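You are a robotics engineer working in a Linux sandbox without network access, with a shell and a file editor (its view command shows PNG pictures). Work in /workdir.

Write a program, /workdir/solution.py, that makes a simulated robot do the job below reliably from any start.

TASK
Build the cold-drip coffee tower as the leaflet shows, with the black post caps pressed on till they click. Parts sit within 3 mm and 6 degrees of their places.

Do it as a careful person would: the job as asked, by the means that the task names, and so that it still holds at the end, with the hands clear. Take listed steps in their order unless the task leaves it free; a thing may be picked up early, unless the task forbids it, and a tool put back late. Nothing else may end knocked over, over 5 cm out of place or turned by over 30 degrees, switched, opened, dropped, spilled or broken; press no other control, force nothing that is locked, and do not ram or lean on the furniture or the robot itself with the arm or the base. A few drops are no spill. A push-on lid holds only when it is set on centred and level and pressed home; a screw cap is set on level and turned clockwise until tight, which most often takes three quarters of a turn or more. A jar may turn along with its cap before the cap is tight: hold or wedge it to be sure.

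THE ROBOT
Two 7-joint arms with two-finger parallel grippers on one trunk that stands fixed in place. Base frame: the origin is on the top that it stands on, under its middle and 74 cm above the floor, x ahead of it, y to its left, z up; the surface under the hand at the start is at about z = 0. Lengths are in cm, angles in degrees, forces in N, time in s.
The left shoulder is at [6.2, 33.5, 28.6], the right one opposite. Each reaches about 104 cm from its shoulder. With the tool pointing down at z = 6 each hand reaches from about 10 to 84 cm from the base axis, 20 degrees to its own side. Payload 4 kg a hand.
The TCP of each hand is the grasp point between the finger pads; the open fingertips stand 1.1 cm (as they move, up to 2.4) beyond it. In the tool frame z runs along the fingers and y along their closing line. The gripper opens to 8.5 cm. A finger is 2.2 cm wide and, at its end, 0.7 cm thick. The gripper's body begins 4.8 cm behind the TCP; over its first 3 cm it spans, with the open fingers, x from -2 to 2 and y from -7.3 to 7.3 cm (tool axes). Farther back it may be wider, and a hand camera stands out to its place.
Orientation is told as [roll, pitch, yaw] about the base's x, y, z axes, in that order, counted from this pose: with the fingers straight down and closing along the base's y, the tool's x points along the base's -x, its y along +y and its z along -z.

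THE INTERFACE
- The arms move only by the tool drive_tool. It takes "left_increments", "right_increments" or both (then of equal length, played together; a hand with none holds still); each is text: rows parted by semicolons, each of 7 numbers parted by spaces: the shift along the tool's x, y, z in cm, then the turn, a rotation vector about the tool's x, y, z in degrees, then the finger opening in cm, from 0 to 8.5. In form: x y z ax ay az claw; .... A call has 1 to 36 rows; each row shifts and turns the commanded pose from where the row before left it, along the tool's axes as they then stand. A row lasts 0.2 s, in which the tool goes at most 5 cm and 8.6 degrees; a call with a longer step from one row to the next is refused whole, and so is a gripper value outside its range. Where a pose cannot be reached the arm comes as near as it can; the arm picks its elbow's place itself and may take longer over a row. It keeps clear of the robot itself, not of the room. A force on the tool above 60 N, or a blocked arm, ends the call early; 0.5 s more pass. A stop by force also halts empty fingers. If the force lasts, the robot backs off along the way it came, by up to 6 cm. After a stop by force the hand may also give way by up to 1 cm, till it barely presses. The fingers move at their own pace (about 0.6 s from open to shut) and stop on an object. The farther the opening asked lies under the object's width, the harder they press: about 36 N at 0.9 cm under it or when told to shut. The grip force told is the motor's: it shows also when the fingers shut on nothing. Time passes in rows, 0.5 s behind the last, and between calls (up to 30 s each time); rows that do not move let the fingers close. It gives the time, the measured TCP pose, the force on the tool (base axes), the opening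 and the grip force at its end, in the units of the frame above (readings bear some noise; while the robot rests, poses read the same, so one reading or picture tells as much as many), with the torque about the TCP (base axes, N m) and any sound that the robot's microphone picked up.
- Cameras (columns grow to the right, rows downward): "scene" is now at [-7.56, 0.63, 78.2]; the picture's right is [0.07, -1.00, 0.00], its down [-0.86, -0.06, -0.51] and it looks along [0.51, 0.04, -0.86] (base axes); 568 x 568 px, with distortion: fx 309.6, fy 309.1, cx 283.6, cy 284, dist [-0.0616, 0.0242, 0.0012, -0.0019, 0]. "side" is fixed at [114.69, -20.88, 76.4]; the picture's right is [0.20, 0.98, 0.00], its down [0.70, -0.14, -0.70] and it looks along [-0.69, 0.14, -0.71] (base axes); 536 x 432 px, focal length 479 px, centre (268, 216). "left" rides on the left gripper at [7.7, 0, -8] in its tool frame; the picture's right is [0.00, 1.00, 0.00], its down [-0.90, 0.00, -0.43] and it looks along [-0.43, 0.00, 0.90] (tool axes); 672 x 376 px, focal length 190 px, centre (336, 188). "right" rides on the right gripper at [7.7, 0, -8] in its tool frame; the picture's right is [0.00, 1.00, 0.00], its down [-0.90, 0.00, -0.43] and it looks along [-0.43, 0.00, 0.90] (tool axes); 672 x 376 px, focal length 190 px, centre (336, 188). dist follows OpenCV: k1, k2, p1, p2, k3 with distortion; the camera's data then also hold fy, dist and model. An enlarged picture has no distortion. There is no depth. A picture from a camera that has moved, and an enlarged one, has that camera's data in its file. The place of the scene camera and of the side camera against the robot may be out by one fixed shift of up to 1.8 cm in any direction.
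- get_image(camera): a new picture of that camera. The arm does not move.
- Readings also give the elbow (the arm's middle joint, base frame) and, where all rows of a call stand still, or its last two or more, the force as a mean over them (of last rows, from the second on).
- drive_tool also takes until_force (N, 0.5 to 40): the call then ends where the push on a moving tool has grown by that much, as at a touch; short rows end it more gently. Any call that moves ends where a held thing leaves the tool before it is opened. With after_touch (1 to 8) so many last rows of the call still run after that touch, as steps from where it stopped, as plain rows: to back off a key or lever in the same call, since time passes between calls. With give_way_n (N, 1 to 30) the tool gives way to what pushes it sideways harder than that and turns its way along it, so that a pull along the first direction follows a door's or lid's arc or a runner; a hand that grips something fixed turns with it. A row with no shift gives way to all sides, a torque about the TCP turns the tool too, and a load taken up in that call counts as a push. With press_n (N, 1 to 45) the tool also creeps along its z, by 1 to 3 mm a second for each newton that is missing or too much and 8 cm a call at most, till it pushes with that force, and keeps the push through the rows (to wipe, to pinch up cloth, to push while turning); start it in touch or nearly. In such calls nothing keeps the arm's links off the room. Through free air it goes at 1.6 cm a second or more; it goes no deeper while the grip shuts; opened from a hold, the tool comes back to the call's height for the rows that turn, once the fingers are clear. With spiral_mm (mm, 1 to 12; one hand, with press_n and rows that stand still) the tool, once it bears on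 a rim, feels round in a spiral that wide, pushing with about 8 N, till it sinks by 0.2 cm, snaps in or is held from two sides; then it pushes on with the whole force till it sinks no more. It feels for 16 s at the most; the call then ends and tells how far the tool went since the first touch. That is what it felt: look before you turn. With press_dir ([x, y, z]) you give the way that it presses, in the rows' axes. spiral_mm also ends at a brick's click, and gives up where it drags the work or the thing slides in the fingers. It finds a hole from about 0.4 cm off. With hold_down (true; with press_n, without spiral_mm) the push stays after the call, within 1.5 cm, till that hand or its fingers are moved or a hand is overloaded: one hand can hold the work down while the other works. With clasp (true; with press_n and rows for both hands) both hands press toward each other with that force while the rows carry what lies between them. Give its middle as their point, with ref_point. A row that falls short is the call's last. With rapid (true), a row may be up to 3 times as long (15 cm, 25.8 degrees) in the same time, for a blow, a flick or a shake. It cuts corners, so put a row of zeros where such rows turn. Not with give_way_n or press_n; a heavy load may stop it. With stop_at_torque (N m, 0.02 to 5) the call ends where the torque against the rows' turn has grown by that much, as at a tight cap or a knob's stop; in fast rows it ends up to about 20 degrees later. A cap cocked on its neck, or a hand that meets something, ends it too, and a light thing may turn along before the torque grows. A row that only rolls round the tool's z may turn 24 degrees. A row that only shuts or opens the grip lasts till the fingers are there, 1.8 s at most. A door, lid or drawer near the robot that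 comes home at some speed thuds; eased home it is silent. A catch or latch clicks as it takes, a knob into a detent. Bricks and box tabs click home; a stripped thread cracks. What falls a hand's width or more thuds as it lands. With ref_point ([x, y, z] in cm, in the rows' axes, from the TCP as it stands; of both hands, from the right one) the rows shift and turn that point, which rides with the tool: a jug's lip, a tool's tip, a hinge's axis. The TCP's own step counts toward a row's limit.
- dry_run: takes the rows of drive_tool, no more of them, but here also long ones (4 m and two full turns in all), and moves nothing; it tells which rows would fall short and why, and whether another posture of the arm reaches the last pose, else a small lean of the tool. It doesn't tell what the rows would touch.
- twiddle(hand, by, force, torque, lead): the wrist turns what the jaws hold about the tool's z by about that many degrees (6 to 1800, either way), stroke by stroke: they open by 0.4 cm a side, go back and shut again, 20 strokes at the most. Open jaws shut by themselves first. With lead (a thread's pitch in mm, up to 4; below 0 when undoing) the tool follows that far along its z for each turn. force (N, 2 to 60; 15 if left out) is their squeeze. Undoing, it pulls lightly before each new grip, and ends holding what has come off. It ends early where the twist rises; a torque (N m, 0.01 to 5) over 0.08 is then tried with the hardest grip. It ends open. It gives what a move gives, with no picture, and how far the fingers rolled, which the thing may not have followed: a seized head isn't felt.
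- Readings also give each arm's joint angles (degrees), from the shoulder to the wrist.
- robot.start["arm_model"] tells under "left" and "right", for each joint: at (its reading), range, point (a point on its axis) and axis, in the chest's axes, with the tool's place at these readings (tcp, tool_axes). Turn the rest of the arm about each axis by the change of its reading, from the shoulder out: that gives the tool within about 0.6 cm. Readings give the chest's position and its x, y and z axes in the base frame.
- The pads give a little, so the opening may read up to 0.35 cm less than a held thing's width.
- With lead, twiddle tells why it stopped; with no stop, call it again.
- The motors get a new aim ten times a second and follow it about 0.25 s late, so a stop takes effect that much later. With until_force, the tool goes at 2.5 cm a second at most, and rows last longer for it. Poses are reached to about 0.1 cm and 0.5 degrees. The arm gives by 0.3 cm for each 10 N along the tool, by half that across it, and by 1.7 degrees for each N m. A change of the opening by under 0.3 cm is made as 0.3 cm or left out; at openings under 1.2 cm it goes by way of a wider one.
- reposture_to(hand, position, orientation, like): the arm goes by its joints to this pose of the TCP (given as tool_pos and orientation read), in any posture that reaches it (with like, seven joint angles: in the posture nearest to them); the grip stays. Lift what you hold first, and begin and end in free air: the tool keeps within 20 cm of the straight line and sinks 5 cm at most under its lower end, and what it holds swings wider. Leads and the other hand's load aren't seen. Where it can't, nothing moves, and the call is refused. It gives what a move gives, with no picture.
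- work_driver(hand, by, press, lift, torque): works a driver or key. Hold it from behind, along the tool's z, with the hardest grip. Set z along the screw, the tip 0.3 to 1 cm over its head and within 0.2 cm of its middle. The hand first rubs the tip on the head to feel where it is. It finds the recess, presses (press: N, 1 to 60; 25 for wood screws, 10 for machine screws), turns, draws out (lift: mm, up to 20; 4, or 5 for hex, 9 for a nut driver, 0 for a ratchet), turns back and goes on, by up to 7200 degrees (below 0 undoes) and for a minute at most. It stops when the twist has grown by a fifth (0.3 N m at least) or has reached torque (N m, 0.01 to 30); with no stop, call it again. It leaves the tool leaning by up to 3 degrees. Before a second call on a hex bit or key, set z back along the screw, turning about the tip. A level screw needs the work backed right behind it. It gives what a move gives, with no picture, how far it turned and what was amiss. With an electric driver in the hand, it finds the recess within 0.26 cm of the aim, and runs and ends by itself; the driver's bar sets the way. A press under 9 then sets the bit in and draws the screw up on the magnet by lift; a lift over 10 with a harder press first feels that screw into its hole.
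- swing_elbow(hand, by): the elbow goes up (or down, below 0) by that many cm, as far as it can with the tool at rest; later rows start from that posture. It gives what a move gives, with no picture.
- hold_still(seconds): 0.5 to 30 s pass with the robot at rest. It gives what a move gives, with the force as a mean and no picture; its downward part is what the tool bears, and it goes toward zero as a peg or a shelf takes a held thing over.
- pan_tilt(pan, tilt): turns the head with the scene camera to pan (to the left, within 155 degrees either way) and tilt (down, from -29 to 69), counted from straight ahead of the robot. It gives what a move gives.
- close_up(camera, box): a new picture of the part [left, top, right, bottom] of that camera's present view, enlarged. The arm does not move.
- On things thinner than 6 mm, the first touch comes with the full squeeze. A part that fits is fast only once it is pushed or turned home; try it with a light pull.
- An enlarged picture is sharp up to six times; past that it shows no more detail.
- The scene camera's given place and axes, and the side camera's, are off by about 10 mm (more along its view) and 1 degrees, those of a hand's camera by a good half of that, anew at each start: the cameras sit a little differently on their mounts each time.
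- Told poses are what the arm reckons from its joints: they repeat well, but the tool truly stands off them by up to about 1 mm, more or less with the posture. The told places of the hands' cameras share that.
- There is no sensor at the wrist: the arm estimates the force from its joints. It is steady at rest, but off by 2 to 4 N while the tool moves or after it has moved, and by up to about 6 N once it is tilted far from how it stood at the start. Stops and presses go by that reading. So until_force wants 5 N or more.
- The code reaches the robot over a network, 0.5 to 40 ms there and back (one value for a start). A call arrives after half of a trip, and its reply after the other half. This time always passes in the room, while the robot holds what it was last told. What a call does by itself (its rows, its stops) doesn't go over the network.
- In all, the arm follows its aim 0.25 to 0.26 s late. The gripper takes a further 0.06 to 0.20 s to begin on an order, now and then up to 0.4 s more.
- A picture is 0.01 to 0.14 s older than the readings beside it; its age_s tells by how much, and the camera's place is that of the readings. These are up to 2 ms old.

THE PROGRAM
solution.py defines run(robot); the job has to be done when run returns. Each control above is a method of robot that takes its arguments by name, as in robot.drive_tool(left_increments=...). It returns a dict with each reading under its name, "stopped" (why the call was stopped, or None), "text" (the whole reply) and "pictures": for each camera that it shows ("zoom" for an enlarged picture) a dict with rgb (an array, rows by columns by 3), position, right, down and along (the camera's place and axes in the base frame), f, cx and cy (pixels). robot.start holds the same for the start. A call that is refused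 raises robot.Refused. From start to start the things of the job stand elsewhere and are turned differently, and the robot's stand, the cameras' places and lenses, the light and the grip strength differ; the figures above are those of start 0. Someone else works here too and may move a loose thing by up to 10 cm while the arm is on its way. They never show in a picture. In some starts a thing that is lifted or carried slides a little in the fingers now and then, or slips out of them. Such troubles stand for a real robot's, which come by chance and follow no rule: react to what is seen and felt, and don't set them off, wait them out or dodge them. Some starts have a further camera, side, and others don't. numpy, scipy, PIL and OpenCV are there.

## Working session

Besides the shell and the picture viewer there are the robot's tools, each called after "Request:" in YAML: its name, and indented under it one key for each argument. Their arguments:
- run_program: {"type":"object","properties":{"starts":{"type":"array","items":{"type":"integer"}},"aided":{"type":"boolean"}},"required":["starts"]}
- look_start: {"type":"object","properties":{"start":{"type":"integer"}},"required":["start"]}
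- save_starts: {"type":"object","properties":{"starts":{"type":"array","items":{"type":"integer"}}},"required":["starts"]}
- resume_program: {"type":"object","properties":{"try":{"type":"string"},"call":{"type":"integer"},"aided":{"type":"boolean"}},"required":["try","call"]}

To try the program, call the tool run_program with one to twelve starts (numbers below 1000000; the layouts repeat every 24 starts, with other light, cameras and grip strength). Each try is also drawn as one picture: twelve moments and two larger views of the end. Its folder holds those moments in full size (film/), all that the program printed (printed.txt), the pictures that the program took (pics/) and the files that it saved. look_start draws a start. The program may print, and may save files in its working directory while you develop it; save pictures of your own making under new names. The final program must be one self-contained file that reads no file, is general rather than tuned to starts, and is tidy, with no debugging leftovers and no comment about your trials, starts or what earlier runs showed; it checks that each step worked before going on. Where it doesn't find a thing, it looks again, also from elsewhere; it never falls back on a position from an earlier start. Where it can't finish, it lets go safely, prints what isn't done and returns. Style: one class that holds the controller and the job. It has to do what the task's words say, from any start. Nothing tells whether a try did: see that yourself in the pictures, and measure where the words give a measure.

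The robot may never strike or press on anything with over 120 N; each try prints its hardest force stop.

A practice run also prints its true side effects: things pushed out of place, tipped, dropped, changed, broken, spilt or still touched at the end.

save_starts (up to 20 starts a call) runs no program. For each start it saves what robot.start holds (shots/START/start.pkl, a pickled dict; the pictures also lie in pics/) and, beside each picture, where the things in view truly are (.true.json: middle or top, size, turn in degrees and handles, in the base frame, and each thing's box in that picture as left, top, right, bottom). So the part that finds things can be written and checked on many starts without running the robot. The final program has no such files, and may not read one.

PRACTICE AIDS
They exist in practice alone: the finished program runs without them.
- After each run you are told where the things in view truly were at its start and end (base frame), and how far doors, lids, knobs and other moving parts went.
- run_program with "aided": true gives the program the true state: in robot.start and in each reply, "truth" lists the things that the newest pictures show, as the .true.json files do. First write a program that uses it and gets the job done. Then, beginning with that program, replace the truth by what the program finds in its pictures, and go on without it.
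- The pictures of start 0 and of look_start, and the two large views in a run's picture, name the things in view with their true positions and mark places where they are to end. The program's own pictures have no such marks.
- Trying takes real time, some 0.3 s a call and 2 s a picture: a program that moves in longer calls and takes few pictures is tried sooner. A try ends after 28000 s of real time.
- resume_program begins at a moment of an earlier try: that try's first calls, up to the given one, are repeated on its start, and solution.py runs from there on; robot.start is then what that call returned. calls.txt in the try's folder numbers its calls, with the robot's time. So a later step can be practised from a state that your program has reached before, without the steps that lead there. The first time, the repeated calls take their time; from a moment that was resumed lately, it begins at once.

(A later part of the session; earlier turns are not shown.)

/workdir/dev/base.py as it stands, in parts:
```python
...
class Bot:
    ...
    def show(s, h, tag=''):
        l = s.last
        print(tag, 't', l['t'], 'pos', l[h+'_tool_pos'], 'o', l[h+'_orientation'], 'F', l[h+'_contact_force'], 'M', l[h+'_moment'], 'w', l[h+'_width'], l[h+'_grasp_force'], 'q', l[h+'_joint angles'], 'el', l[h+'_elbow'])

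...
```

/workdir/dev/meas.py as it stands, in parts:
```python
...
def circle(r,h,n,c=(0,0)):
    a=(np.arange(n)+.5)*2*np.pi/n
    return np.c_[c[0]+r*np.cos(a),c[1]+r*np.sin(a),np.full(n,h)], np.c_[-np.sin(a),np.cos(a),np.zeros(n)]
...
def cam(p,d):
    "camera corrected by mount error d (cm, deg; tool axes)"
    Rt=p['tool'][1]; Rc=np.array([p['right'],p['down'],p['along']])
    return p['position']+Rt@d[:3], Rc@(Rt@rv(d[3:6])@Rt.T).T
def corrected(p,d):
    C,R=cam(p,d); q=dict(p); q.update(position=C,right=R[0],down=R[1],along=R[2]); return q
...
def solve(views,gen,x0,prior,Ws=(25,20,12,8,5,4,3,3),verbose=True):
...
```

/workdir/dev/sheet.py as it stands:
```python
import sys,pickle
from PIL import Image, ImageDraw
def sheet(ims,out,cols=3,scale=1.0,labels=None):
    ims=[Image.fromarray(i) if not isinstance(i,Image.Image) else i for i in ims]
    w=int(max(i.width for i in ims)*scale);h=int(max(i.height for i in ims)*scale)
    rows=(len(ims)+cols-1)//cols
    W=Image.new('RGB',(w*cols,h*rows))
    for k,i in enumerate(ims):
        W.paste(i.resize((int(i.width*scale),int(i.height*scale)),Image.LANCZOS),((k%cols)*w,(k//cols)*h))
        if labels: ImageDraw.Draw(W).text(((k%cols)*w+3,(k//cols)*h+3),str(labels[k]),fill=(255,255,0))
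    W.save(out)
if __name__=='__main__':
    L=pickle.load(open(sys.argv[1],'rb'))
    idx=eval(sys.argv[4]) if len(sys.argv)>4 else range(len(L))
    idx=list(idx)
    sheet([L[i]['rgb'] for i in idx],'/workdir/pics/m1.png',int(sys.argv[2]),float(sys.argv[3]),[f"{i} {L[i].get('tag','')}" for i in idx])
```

View /workdir/pics/m1.png

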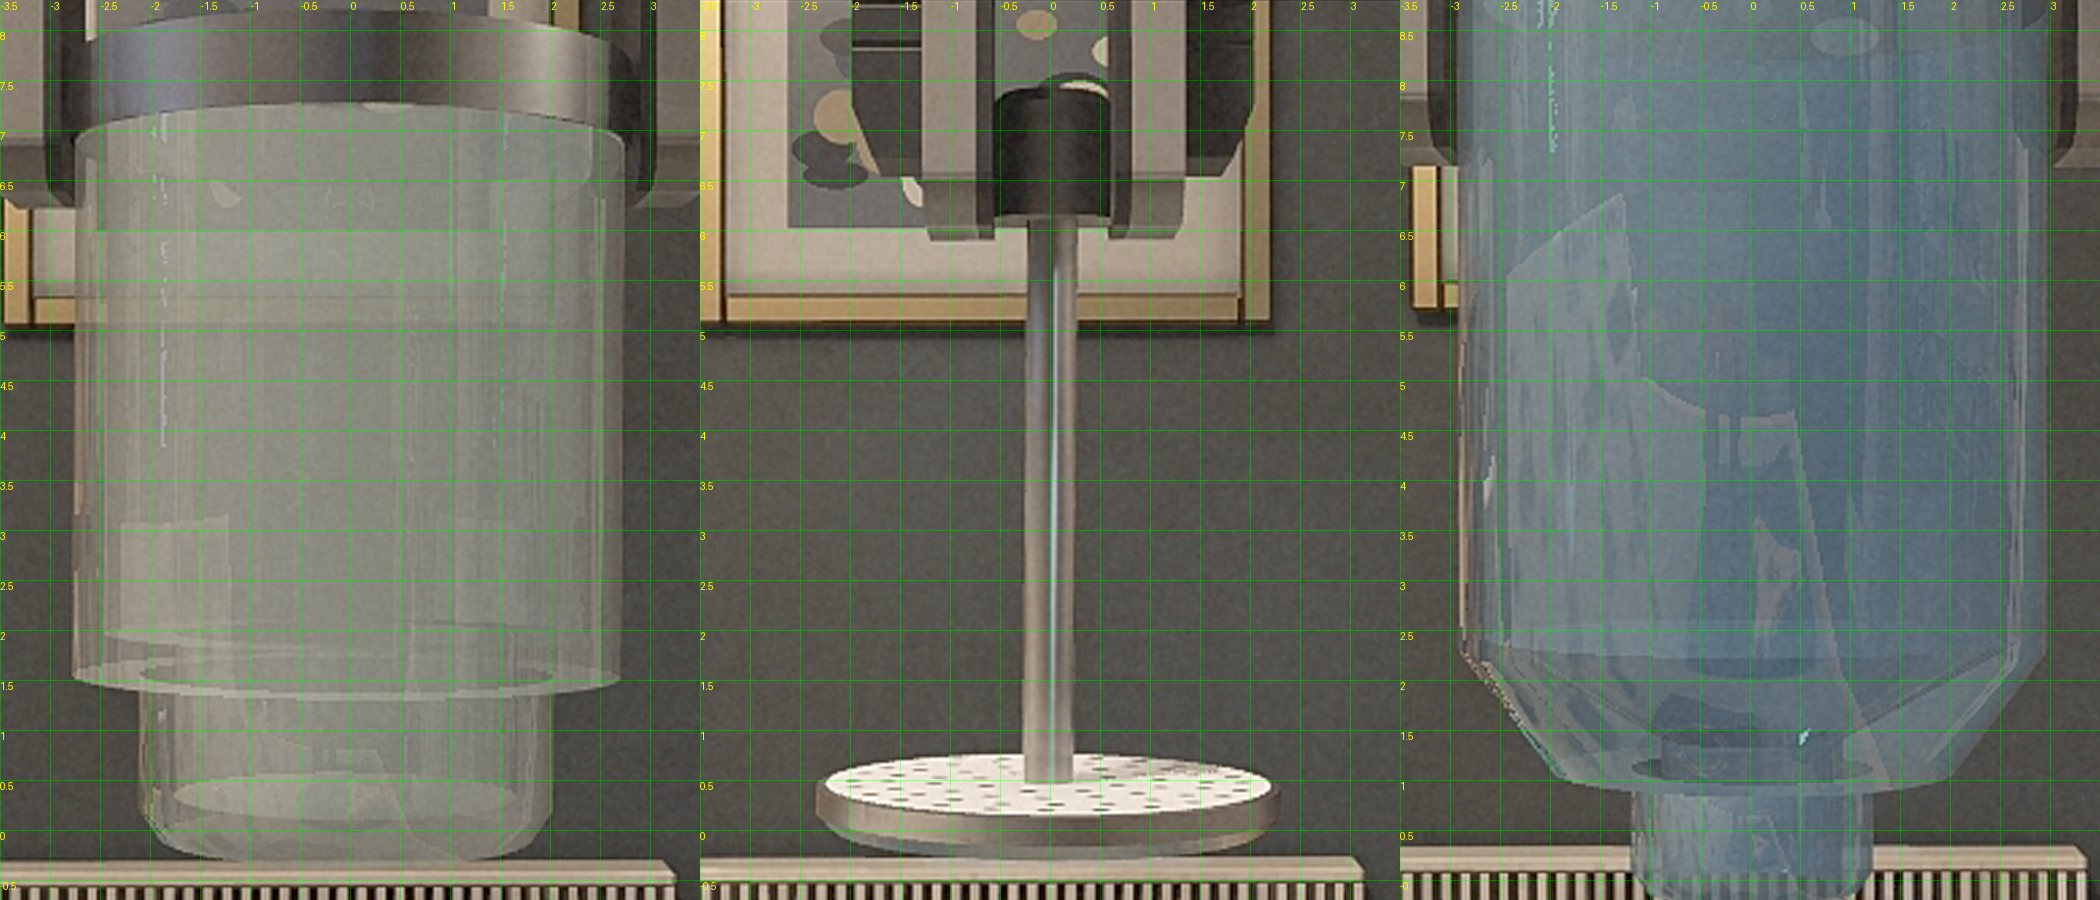

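View /workdir/pics/m2.png

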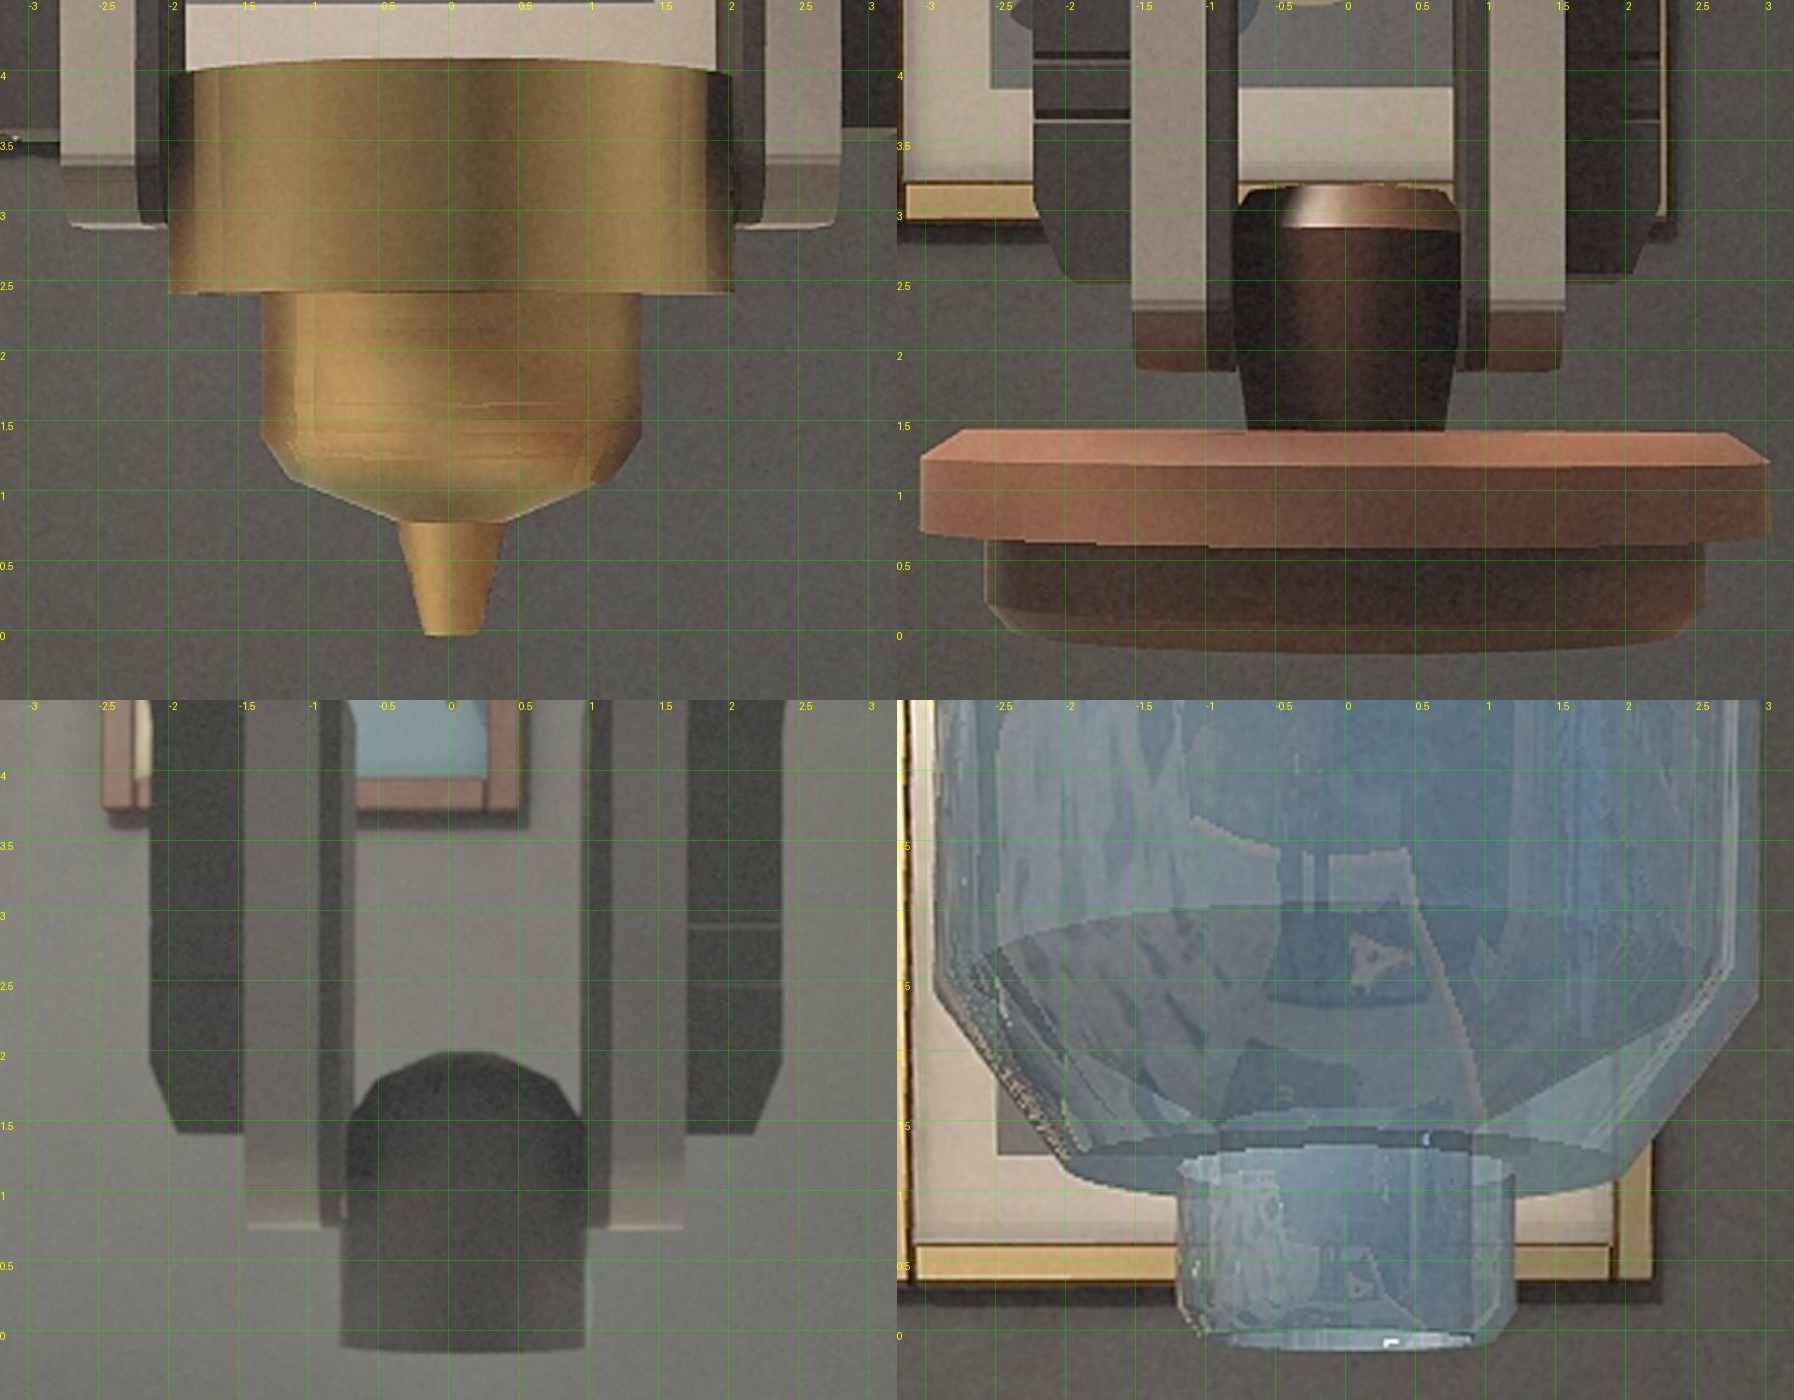

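View /workdir/pics/m3.png

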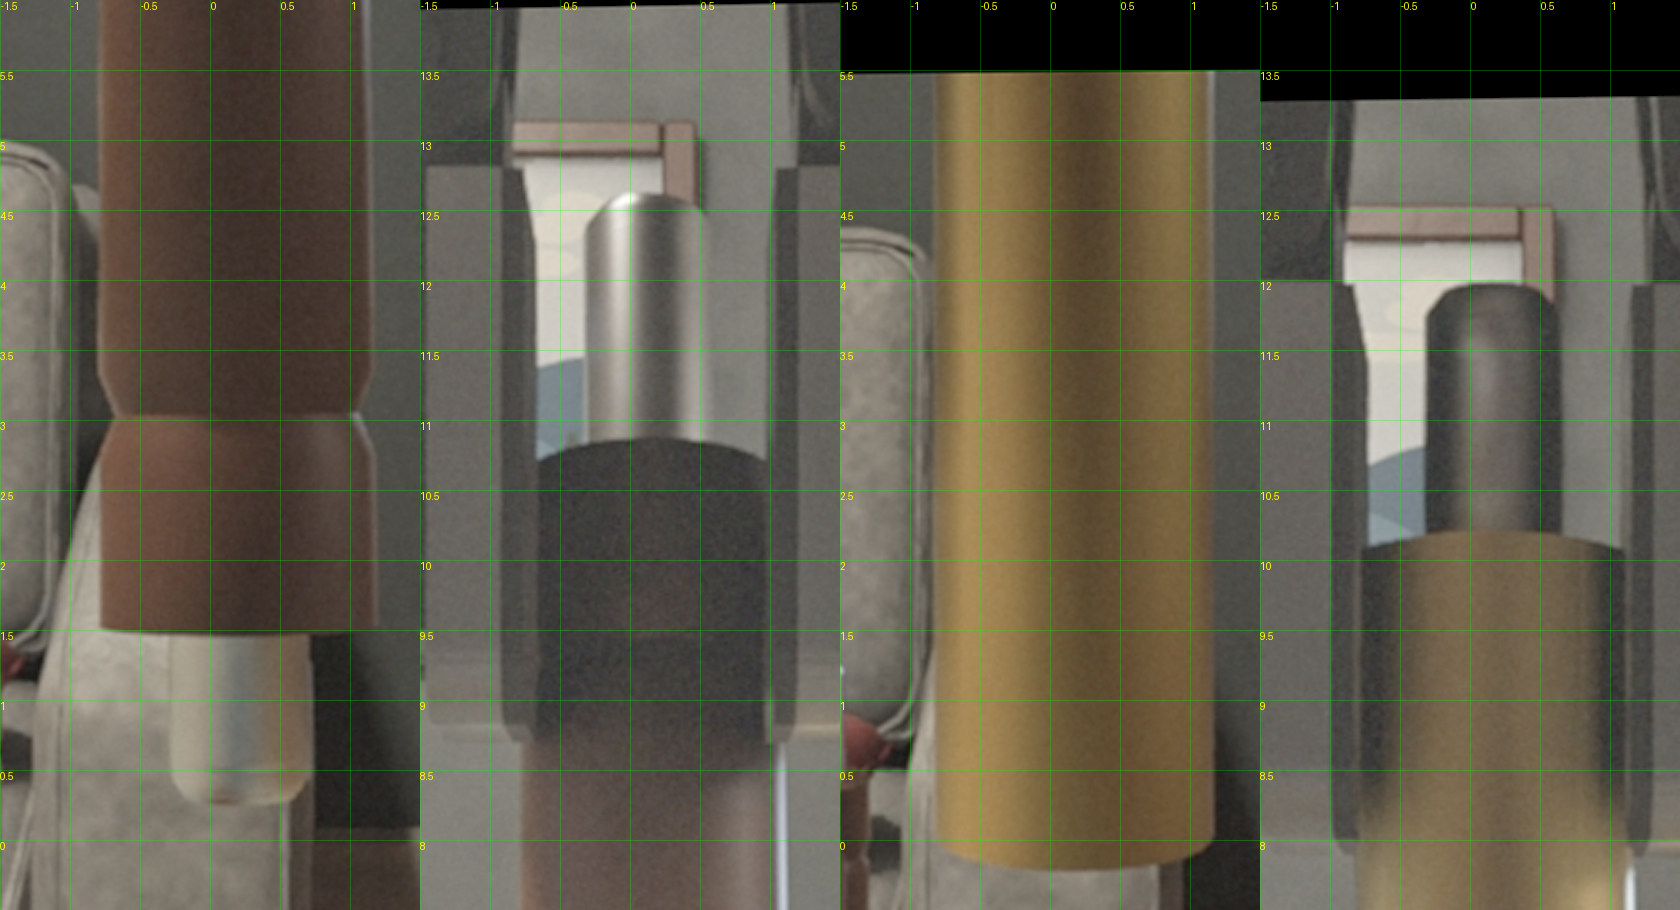

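```bash
mkdir -p /workdir/src && cd /workdir/src && cat > a_head.py <<'EOF'
"""Build the cold-drip coffee tower that the leaflet shows.

Every part is found by matching its edges in the hand cameras' pictures, which
are first calibrated on the tower's base. A part is measured again in the
fingers, lowered onto its seat by touch, and checked there before the next one.
Lengths are in cm, angles in degrees, forces in N; a pose is a 4 x 4 matrix.
"""
from types import SimpleNamespace as Record

import cv2
import numpy as np
from scipy.spatial.transform import Rotation

EOF
cat > b_geom.py <<'EOF'

# ------------------------------------------------------------------ geometry

X, Y, Z = np.eye(3)
FINGERS_DOWN = np.diag([-1.0, 1.0, -1.0])


def unit(v):
    v = np.asarray(v, float)
    return v / np.maximum(np.linalg.norm(v, axis=-1, keepdims=True), 1e-9)


def turn(vector):
    """Rotation matrix of a rotation vector in degrees."""
    return cv2.Rodrigues(np.radians(np.asarray(vector, float)))[0]


def turn_of(rotation):
    """Rotation vector in degrees of a rotation matrix."""
    return Rotation.from_matrix(rotation).as_rotvec(degrees=True)


def angle_between(a, b):
    return np.degrees(np.arccos(np.clip(unit(a) @ unit(b), -1, 1)))


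def turn_onto(a, b):
    """The shortest rotation that takes direction a to direction b."""
    axis = np.cross(a, b)
    return turn(unit(axis if np.any(axis) else np.cross(a, X + 2 * Y)) * angle_between(a, b))


def bearing(v):
    return np.degrees(np.arctan2(v[1], v[0]))


def heading(degrees):
    return turn(Z * degrees) @ X


def wrap(degrees):
    return (degrees + 180) % 360 - 180


def frame(position=(0, 0, 0), rotation=np.eye(3)):
    pose = np.eye(4)
    pose[:3, :3], pose[:3, 3] = rotation, position
    return pose


def shifted(pose, shift):
    return frame(pose[:3, 3] + shift, pose[:3, :3])


def place(pose, points):
    return np.asarray(points, float) @ pose[:3, :3].T + pose[:3, 3]


def inverse(pose):
    return frame(-pose[:3, :3].T @ pose[:3, 3], pose[:3, :3].T)


def grid(*axes):
    return np.stack(np.meshgrid(*axes, indexing="ij"), -1).reshape(-1, len(axes))


def span(half, step):
    return np.arange(-np.floor(half / step), np.floor(half / step) + 1) * step


def arc(radius, height, centre=(0, 0), start=0, sweep=360, gap=0.35):
    """Points on a level circle, each with its tangent."""
    count = max(int(np.radians(sweep) * radius / gap), int(sweep / 24), 2)
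    a = np.radians(start + sweep * (np.arange(count) + 0.5) / count)
    cos, sin = np.cos(a), np.sin(a)
    return np.c_[centre[0] + radius * cos, centre[1] + radius * sin, height + 0 * a, -sin, cos, 0 * a]


def line(start, end, gap=0.35):
    """Points on a straight edge, each with its tangent."""
    start, way = np.asarray(start, float), np.subtract(end, start)
    count = max(1, round(np.linalg.norm(way) / gap))
    points = start + ((np.arange(count) + 0.5) / count)[:, None] * way
    return np.c_[points, np.tile(unit(way), (count, 1))]


def repeated(edges, times):
    """Edges repeated evenly round the z axis."""
    edges = np.vstack(edges)
    return np.vstack([(edges.reshape(-1, 3) @ turn(Z * 360 * k / times).T).reshape(-1, 6)
                      for k in range(times)])


EOF
cat > c_shapes.py <<'EOF'
# ------------------------------------------------------------ the kit's parts

SECTION_CELL = 0.02


def turned(outer, inner=(), bands=(), glass=False, **facts):
    """A part of revolution from its (radius, height) outline, foot first.

    inner goes on from the top down into a hollow, and bands are the circles
    where only the colour changes.
    """
    outline = np.array([(0, outer[0][1]), *outer, *inner], float)
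    outline = np.vstack([outline, (0, outline[-1, 1])])
    ways = unit(np.diff(outline, axis=0))
    normals = np.c_[ways[:, 1], -ways[:, 0]]
    rings, faces, creased = [], [], []
    corners = [(*outline[k + 1], normals[k], normals[k + 1]) for k in range(len(ways) - 1)]
    for radius, height, below, above in corners + [(*band, (1, 0), (1, 0)) for band in bands]:
        ring = arc(radius, height)
        outward = unit(ring[:, :3] * (1, 1, 0))
        rings.append(ring)
        faces.append(np.stack([n[0] * outward + n[1] * Z for n in (below, above)], 1))
        creased += [(radius, height) in bands or angle_between(below, above) > 42] * len(ring)
    flanks = [(*point[:2], *normals[k]) for k in range(1, len(outer))
              if outline[k + 1, 1] - outline[k, 1] > 0.15
              for point in line((*outline[k], 0), (*outline[k + 1], 0))]
    section = np.zeros((800, 200), np.uint8)
    cv2.fillPoly(section, [np.round(outline / SECTION_CELL).astype(np.int32)], 1)
    radius, height = outline.max(0)
    hull = np.vstack([arc(r, h, gap=0.8)[:, :3] for r, h in outer])
    return Record(edges=np.vstack(rings), faces=np.vstack(faces), creased=np.array(creased),
                  flanks=np.array(flanks), outer=np.array(outer, float), hull=hull,
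                  section=None if glass else cv2.erode(section, np.ones((3, 3), np.uint8)),
                  radius=radius, height=height, middle=Z * height / 2, folds=0, **facts)


def board(edges, folds, **facts):
    """A flat part from the edges of its upper face; folds is its symmetry."""
    top = edges[:, :3]
    return Record(edges=edges, flanks=None, section=None, hull=np.vstack([top, top * (1, 1, 0)]),
                  radius=np.hypot(*top[:, :2].T).max(), height=top[:, 2].max(),
                  middle=Z * top[:, 2].max() / 2, folds=folds, **facts)


def rounded_plate(half_x, half_y, corner, height, gap):
    x, y = half_x - corner, half_y - corner
    return repeated([line((half_x, -y, height), (half_x, y, height), gap),
                     line((x, half_y, height), (-x, half_y, height), gap),
                     arc(corner, height, (x, y), 0, 90, gap),
                     arc(corner, height, (-x, y), 90, 90, gap)], 2)


POST_CIRCLE = 6.6
SHELF_NOTCH = 3.55
POST_PLACES = [POST_CIRCLE * heading(a) for a in (0, 120, 240)]


def shelf(bore, **facts):
    lobe = [arc(1.35, 1, (POST_CIRCLE, 0), -90, 180), arc(0.57, 1, (POST_CIRCLE, 0))]
    lobe += [line(SHELF_NOTCH * heading(60 * side) + Z, (POST_CIRCLE, 1.35 * side, 1))
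             for side in (1, -1)]
    return board(np.vstack([repeated(lobe, 3), arc(bore, 1)]), 3, bore=bore, **facts)


BASE = board(np.vstack([rounded_plate(9, 9, 2, 2.2, 0.7), arc(3.9, 2.6), arc(3.58, 2.6),
                        *[arc(0.56, 2.2, p, gap=0.12) for p in POST_PLACES]]), 1, name="base")
CARAFE = turned([(3.0, 0), (3.35, 0.4), (3.35, 2.6), (2.2, 6.0), (2.25, 6.0), (2.25, 7.3), (2.35, 7.9)],
                [(2.1, 7.9)], bands=[(2.25, 7.3), (3.05, 0.4)], glass=True, name="carafe")
WALNUT_POST = turned([(0.35, 0), (0.5, 0.2), (0.5, 1.3), (1, 1.3), (1, 2.55), (0.87, 2.85), (1, 3.15),
                      (1, 9.3), (0.87, 9.6), (1, 9.9), (1, 11), (0.5, 11), (0.5, 12.7), (0.35, 12.9)],
                     name="walnut post")
WALNUT_SHELF = shelf(2.15, name="walnut shelf")
CUP = turned([(1.75, 0), (2.05, 0.3), (2.05, 1.55), (2.73, 1.55), (2.73, 7.6)],
             [(2.45, 7.6), (2.45, 1.95), (1.72, 1.95), (1.72, 0.33)],
             bands=[(2.75, 6.8)], glass=True, name="brewing cup")
FILTER = turned([(2.1, 0), (2.3, 0.15), (2.3, 0.45), (0.25, 0.45), (0.25, 6.05), (0.62, 6.05),
                 (0.62, 7.1), (0.45, 7.25)], name="steel filter")
BRASS_POST = turned([(1, 0), (1, 10.1), (0.5, 10.1), (0.5, 11.7), (0.35, 11.9)], name="brass post")
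MAPLE_SHELF = shelf(1.42, name="maple shelf")
CAP = turned([(0.9, 0), (0.9, 1.3), (0.82, 1.7), (0.6, 1.95), (0.2, 2.1)], name="post cap")
DRIPPER = turned([(0.2, 0), (0.38, 0.8), (1.15, 1.1), (1.35, 1.4), (1.35, 2.4), (2, 2.4), (2, 3.95)],
                 [(1.26, 3.95), (1.26, 2.5)], name="brass dripper")
FUNNEL = turned([(0.95, 0), (1.2, 0.2), (1.2, 1.2), (1.95, 1.2), (2.93, 2.4), (2.93, 8.7)],
                [(2.68, 8.7), (2.68, 2.6), (0.9, 1.4), (0.9, 0)], glass=True, name="water funnel")
LID = turned([(2.35, 0), (2.56, 0.2), (2.56, 0.7), (3, 0.7), (3, 1.2), (2.7, 1.4), (0.7, 1.4),
              (0.87, 2.85), (0.7, 3.15)], name="funnel lid")


EOF
cat > d_vision.py <<'EOF'
# -------------------------------------------------------------- edge matching

DIRECTIONS = 8
RAY_STEPS = np.r_[0.08, 0.14, 0.22, np.arange(0.35, 3, 0.2), np.arange(3, 12, 0.4)]


def tip_reach(opening):
    """How far the fingertips stand beyond the TCP at this opening."""
    return np.sqrt(5.7 ** 2 - (opening / 2 - 0.5) ** 2) - 3.25


def behind_gripper(view, points):
    """Which points the hand's own gripper hides from its camera."""
    half, tip = view.opening / 2, tip_reach(view.opening)
    to_tool = inverse(view.tool)
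    eye = place(to_tool, view.eye)
    way = place(to_tool, points) - eye
    way[:, 1], eye[1] = np.abs(way[:, 1] + eye[1]), 0
    boxes = np.array([[(-1.2, half - 0.02, -2), (1.2, half + 1.5, tip + 0.05)],
                      [(-2.1, half, -6), (2.1, half + 3.3, tip - 4.2)],
                      [(-2.4, -1, -9), (2.4, 7.5, -4.4)]])
    hits = (boxes[:, :, None] - eye) / np.where(np.abs(way) < 1e-6, 1e-6, way)
    enter, leave = hits.min(1).max(2), hits.max(1).min(2)
    return ((enter < leave) & (enter < 1) & (leave > 0)).any(0)


def visible_edges(shape, pose, view):
    """Points and tangents, in the base frame, of the edges a view should show."""
    edges = shape.edges
    if shape.flanks is not None:
        eye = place(inverse(pose), view.eye)
        facing = np.einsum("nkd,nd->nk", shape.faces, eye - edges[:, :3]) > 0
        edges = [edges[shape.creased | (facing[:, 0] != facing[:, 1])]]
        radius, height, out, up = shape.flanks.T
        cos = (radius - up / out * (eye[2] - height)) / max(np.hypot(*eye[:2]), 1e-3)
        for side in (1, -1):
            a = np.arctan2(eye[1], eye[0]) + side * np.arccos(np.clip(cos, -1, 1))
            edges.append(np.c_[radius * np.cos(a), radius * np.sin(a), height,
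                               -up * np.cos(a), -up * np.sin(a), out][np.abs(cos) < 0.97])
        edges = np.vstack(edges)
        if shape.section is not None:
            rays = edges[:, None, :3] + unit(eye - edges[:, :3])[:, None] * RAY_STEPS[:, None]
            rows = np.round(rays[..., 2] / SECTION_CELL).astype(int).clip(-1, 799)
            columns = np.round(np.hypot(rays[..., 0], rays[..., 1]) / SECTION_CELL).astype(int)
            edges = edges[~shape.section[rows, columns.clip(1, 199)].any(1)]
    points, tangents = place(pose, edges[:, :3]), edges[:, 3:] @ pose[:3, :3].T
    shown = ~behind_gripper(view, points) & ((points - view.eye) @ view.axes[2] > 2)
    return points[shown], tangents[shown]


def project(view, points):
    local = (points - view.eye) @ view.axes.T
    return view.centre + view.f * local[..., :2] / local[..., 2:]


def inside(view, pixels, margin=2):
    return np.all((pixels > margin) & (pixels < np.array(view.image.shape[1::-1]) - 1 - margin), -1)


def sample(image, pixels):
    pixels = pixels.astype(np.float32)
    return cv2.remap(image, pixels[..., 0], pixels[..., 1], cv2.INTER_LINEAR,
                     borderMode=cv2.BORDER_REPLICATE)


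def probe_edges(shape, pose, view, reach):
    """The picture's edges along short scans across each expected edge."""
    points, tangents = visible_edges(shape, pose, view)
    pixels = project(view, points)
    keep = inside(view, pixels)
    if keep.sum() < 8:
        return None
    points, pixels = points[keep], pixels[keep]
    along = unit(project(view, points + 0.01 * tangents[keep]) - pixels)
    across = along[:, ::-1] * (1, -1)
    depth = (points - view.eye) @ view.axes[2]
    scale = view.f / np.median(depth)
    steps = span(np.clip(reach * scale, 3, 70) + 2, 1.0)
    scans = pixels[:, None] + steps[:, None] * across[:, None]
    before, on, after = (sample(view.image, scans + k * along[:, None]) for k in (-2, 0, 2))
    mean = (before + on + after) / 3
    slope = np.linalg.norm(mean[:, 2:] - mean[:, :-2], axis=2) / 2
    askew = np.linalg.norm(after - before, axis=2)[:, 2:-2] / 4
    left, mid, right = slope[:, :-2], slope[:, 1:-1], slope[:, 2:]
    contrast = np.maximum(mid - 1.5 * askew - view.grain, 0) * ((mid > left) & (mid >= right))
    offsets = steps[2:-2] + np.clip((left - right) / np.minimum(left - 2 * mid + right, -1e-6) / 2, -1, 1)
    lean = ((pixels - view.centre) * across).sum(1) / view.f
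    gain = np.c_[across, -lean] @ view.axes * (view.f / depth)[:, None]
    return Record(points=points, gain=gain, offsets=offsets, scale=scale,
                  strength=contrast / (contrast + view.grain + 0.5))


def support(shape, pose, views):
    """The share of a part's expected edges that the pictures show at this pose."""
    shares, counts = [], []
    for view in views:
        probe = probe_edges(shape, pose, view, 0.15)
        if probe:
            near = np.exp(-0.5 * (probe.offsets / max(1.0, 0.05 * probe.scale)) ** 2)
            shares.append((probe.strength * near).max(1).sum())
            counts.append(len(probe.points))
    return sum(shares) / (sum(counts) + 10)


def fit(shape, pose, views, doubt, reach, axes=np.eye(3), calibrate=False):
    """Refine a pose against the edges in the views.

    doubt holds the prior spread of the shifts and turns along the given axes,
    and reach is how far off an edge may lie at first. With calibrate, the
    mount of the views' camera is refined too, and the views are corrected.
    """
    doubt = np.r_[doubt[:3], np.radians(doubt[3:])]
    if calibrate:
        doubt = np.r_[doubt, [0.6] * 3, np.radians([1.0] * 3)]
    total = np.zeros(len(doubt))
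    for reach in np.geomspace(reach, 0.1, 3 + int(np.log2(max(reach / 0.1, 1)) * 1.5)):
        pivot = place(pose, shape.middle)
        probes = []
        for view in views:
            probe = probe_edges(shape, pose, view, reach)
            if probe:
                columns = [probe.gain @ axes, np.cross(probe.points - pivot, probe.gain) @ axes]
                if calibrate:
                    columns += [-probe.gain @ view.tool[:3, :3],
                                -np.cross(probe.points - view.eye, probe.gain) @ view.tool[:3, :3]]
                probe.slopes = np.hstack(columns)
                probes.append(probe)
        step = np.zeros(len(doubt))
        for narrowing in (0.6, 0.5, 0.4, 0.3):
            matrix, pull = np.diag(doubt ** -2.0), -total / doubt ** 2
            for probe in probes:
                width = max(1.0, narrowing * reach * probe.scale)
                miss = probe.offsets - (probe.slopes @ step)[:, None]
                votes = probe.strength * np.exp(-0.5 * (miss / width) ** 2)
                weight = 0.3 / width ** 2 / (votes.sum(1) + 0.2)
                matrix += probe.slopes.T @ (probe.slopes * (weight * votes.sum(1))[:, None])
                pull += probe.slopes.T @ (weight * (votes * probe.offsets).sum(1))
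            step = np.linalg.solve(matrix, pull)
        total += step
        rotation = turn(np.degrees(axes @ step[3:6])) @ pose[:3, :3]
        pose = frame(pivot + axes @ step[:3] - rotation @ shape.middle, rotation)
        for view in views if calibrate else ():
            view.eye = view.eye + view.tool[:3, :3] @ step[6:9]
            view.axes = view.axes @ turn(np.degrees(view.tool[:3, :3] @ step[9:])).T
    return pose


def make_view(rgb, eye, axes, f, centre, tool, opening):
    image = cv2.GaussianBlur(rgb.astype(np.float32), (0, 0), 0.9)
    slope = np.linalg.norm(image[::3, 2:] - image[::3, :-2], axis=2) / 2
    return Record(image=image, eye=eye, axes=axes, f=f, centre=centre, tool=tool, opening=opening,
                  grain=np.percentile(slope[slope > 0], 35), maps={})


EOF
cat > /workdir/dev/build.py <<'EOF'
import glob
src=''.join(open(f).read() for f in sorted(glob.glob('/workdir/src/?_*.py')))
open('/workdir/dev/tower.py','w').write(src)
EOF
cat > /workdir/dev/vt.py <<'EOF'
import pickle, numpy as np, cv2, time
import build
from tower import *
import meas
from sheet import sheet
np.set_printoptions(precision=2,suppress=True,linewidth=170)
def V(p,d):
    C,R=meas.cam(p,d)
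    v=make_view(p['rgb'],C,R,p['f'],np.array([p['cx'],p['cy']])-.5,frame(*p['tool']),p['width']); v.rgb=p['rgb']; return v
def draw(v,items,scale=1,crop=None):
    rgb=getattr(v,'rgb',None)
    if rgb is None: rgb=v.image.clip(0,255).astype('u1')
    im=cv2.resize(rgb,None,fx=scale,fy=scale,interpolation=cv2.INTER_CUBIC).copy()
    cols=[(0,255,0),(255,0,255),(0,255,255),(255,255,0),(255,60,60),(255,255,255)]
    for k,(shape,pose) in enumerate(items):
        for u in (project(v,visible_edges(shape,pose,v)[0])+.5)*scale-.5:
            if np.all(np.abs(u)<5000): cv2.circle(im,(int(round(u[0]*16)),int(round(u[1]*16))),14,cols[k%6],-1,cv2.LINE_AA,4)
    if crop is not None:
        c=(project(v,np.array(crop[0],float))*scale).astype(int); r=int(crop[1]*scale*v.f/((np.array(crop[0])-v.eye)@v.axes[2]))
        im=cv2.getRectSubPix(im,(2*r,2*r),(float(c[0]),float(c[1]))); im=cv2.resize(im,(400,400),interpolation=cv2.INTER_AREA if r>200 else cv2.INTER_CUBIC)
    return im
def desc(shape,pose):
    return f"{shape.name:14s} mid {place(pose,shape.middle)} foot z {pose[2,3]:.2f} tilt {angle_between(pose[:3,2],Z):.1f} az {bearing(pose[:3,2]):.0f} yaw {bearing(pose[:3,0]):.1f}"
EOF
cd /workdir/dev; cat > t1.py <<'EOF'
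from vt import *
L=pickle.load(open('/workdir/runs/007_start17/log.pkl','rb'))
cal={h:np.load(f'cal17_{h}.npy') for h in ('left','right')}
vs=lambda *ii:[V(L[i],cal[L[i]['cam']]) for i in ii]
ims=[]
for shape,pose,views in [(CARAFE,frame([43.4,14,1.2]),vs(48,49)),(CUP,frame([47,25.5,1.2]),vs(50,51)),(FILTER,frame([53.8,16,1.2]),vs(52,53)),(DRIPPER,frame([58.5,25,1.5]),vs(54,55)),(FUNNEL,frame([54.5,42.8,0]),vs(56,57)),(LID,frame([37.5,36.3,1.2]),vs(58,59)),
   (WALNUT_SHELF,frame([58.2,-40.9,2],turn(Z*60)),vs(40,41)),(MAPLE_SHELF,frame([54.7,-29.2,2]),vs(42,43)),(WALNUT_POST,frame([44.5,-40.5,1.3]),vs(44,45,46,41)),(BRASS_POST,frame([38,-37.8,.6]),vs(44,45,46)),(CAP,frame([45,-29,1.2]),vs(47,44))]:
    t=time.time(); p=fit(shape,pose,views,[.3,.3,.3,2,2,2],0.4)
    print(desc(shape,p),'sup %.2f'%support(shape,p,views),'%.2fs'%(time.time()-t),[round(v.grain,2) for v in views])
    ims+=[draw(v,[(shape,p)]) for v in views[:2]]
sheet(ims[:12],'/workdir/pics/m1.png',3); sheet(ims[12:],'/workdir/pics/m2.png',3)
EOF
python3 t1.py
```

```text
carafe         mid [43.44 13.8   5.2 ] foot z 1.25 tilt 0.7 az -131 yaw -0.0 sup 0.54 0.02s [np.float32(0.52), np.float32(0.51)]
brewing cup    mid [47.05 25.28  4.96] foot z 1.16 tilt 0.3 az -81 yaw 0.0 sup 0.60 0.02s [np.float32(0.51), np.float32(0.53)]
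steel filter   mid [53.86 15.79  4.77] foot z 1.14 tilt 0.0 az -42 yaw 0.0 sup 0.69 0.02s [np.float32(0.51), np.float32(0.53)]
brass dripper  mid [58.57 24.78  3.41] foot z 1.44 tilt 0.2 az -141 yaw -0.0 sup 0.68 0.02s [np.float32(0.48), np.float32(0.47)]
water funnel   mid [54.58 42.58  4.28] foot z -0.07 tilt 0.4 az 178 yaw -0.0 sup 0.51 0.02s [np.float32(0.5), np.float32(0.52)]
funnel lid     mid [37.58 36.09  2.73] foot z 1.15 tilt 0.2 az -148 yaw -0.0 sup 0.74 0.02s [np.float32(0.48), np.float32(0.47)]
walnut shelf   mid [ 58.64 -40.87   2.53] foot z 2.03 tilt 0.2 az 141 yaw 60.1 sup 0.80 0.01s [np.float32(0.79), np.float32(0.84)]
maple shelf    mid [ 55.11 -29.07   2.54] foot z 2.04 tilt 0.2 az -28 yaw 0.1 sup 0.82 0.01s [np.float32(0.78), np.float32(0.81)]
walnut post    mid [ 44.74 -40.48   7.74] foot z 1.29 tilt 0.6 az -169 yaw 0.0 sup 0.45 0.03s [np.float32(0.92), np.float32(0.85), np.float32(0.81), np.float32(0.84)]
brass post     mid [ 37.95 -37.81   6.46] foot z 0.51 tilt 0.2 az -55 yaw 0.0 sup 0.63 0.02s [np.float32(0.92), np.float32(0.85), np.float32(0.81)]
post cap       mid [ 44.9  -28.92   2.13] foot z 1.08 tilt 0.2 az -128 yaw -0.0 sup 0.73 0.01s [np.float32(0.72), np.float32(0.92)]
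```

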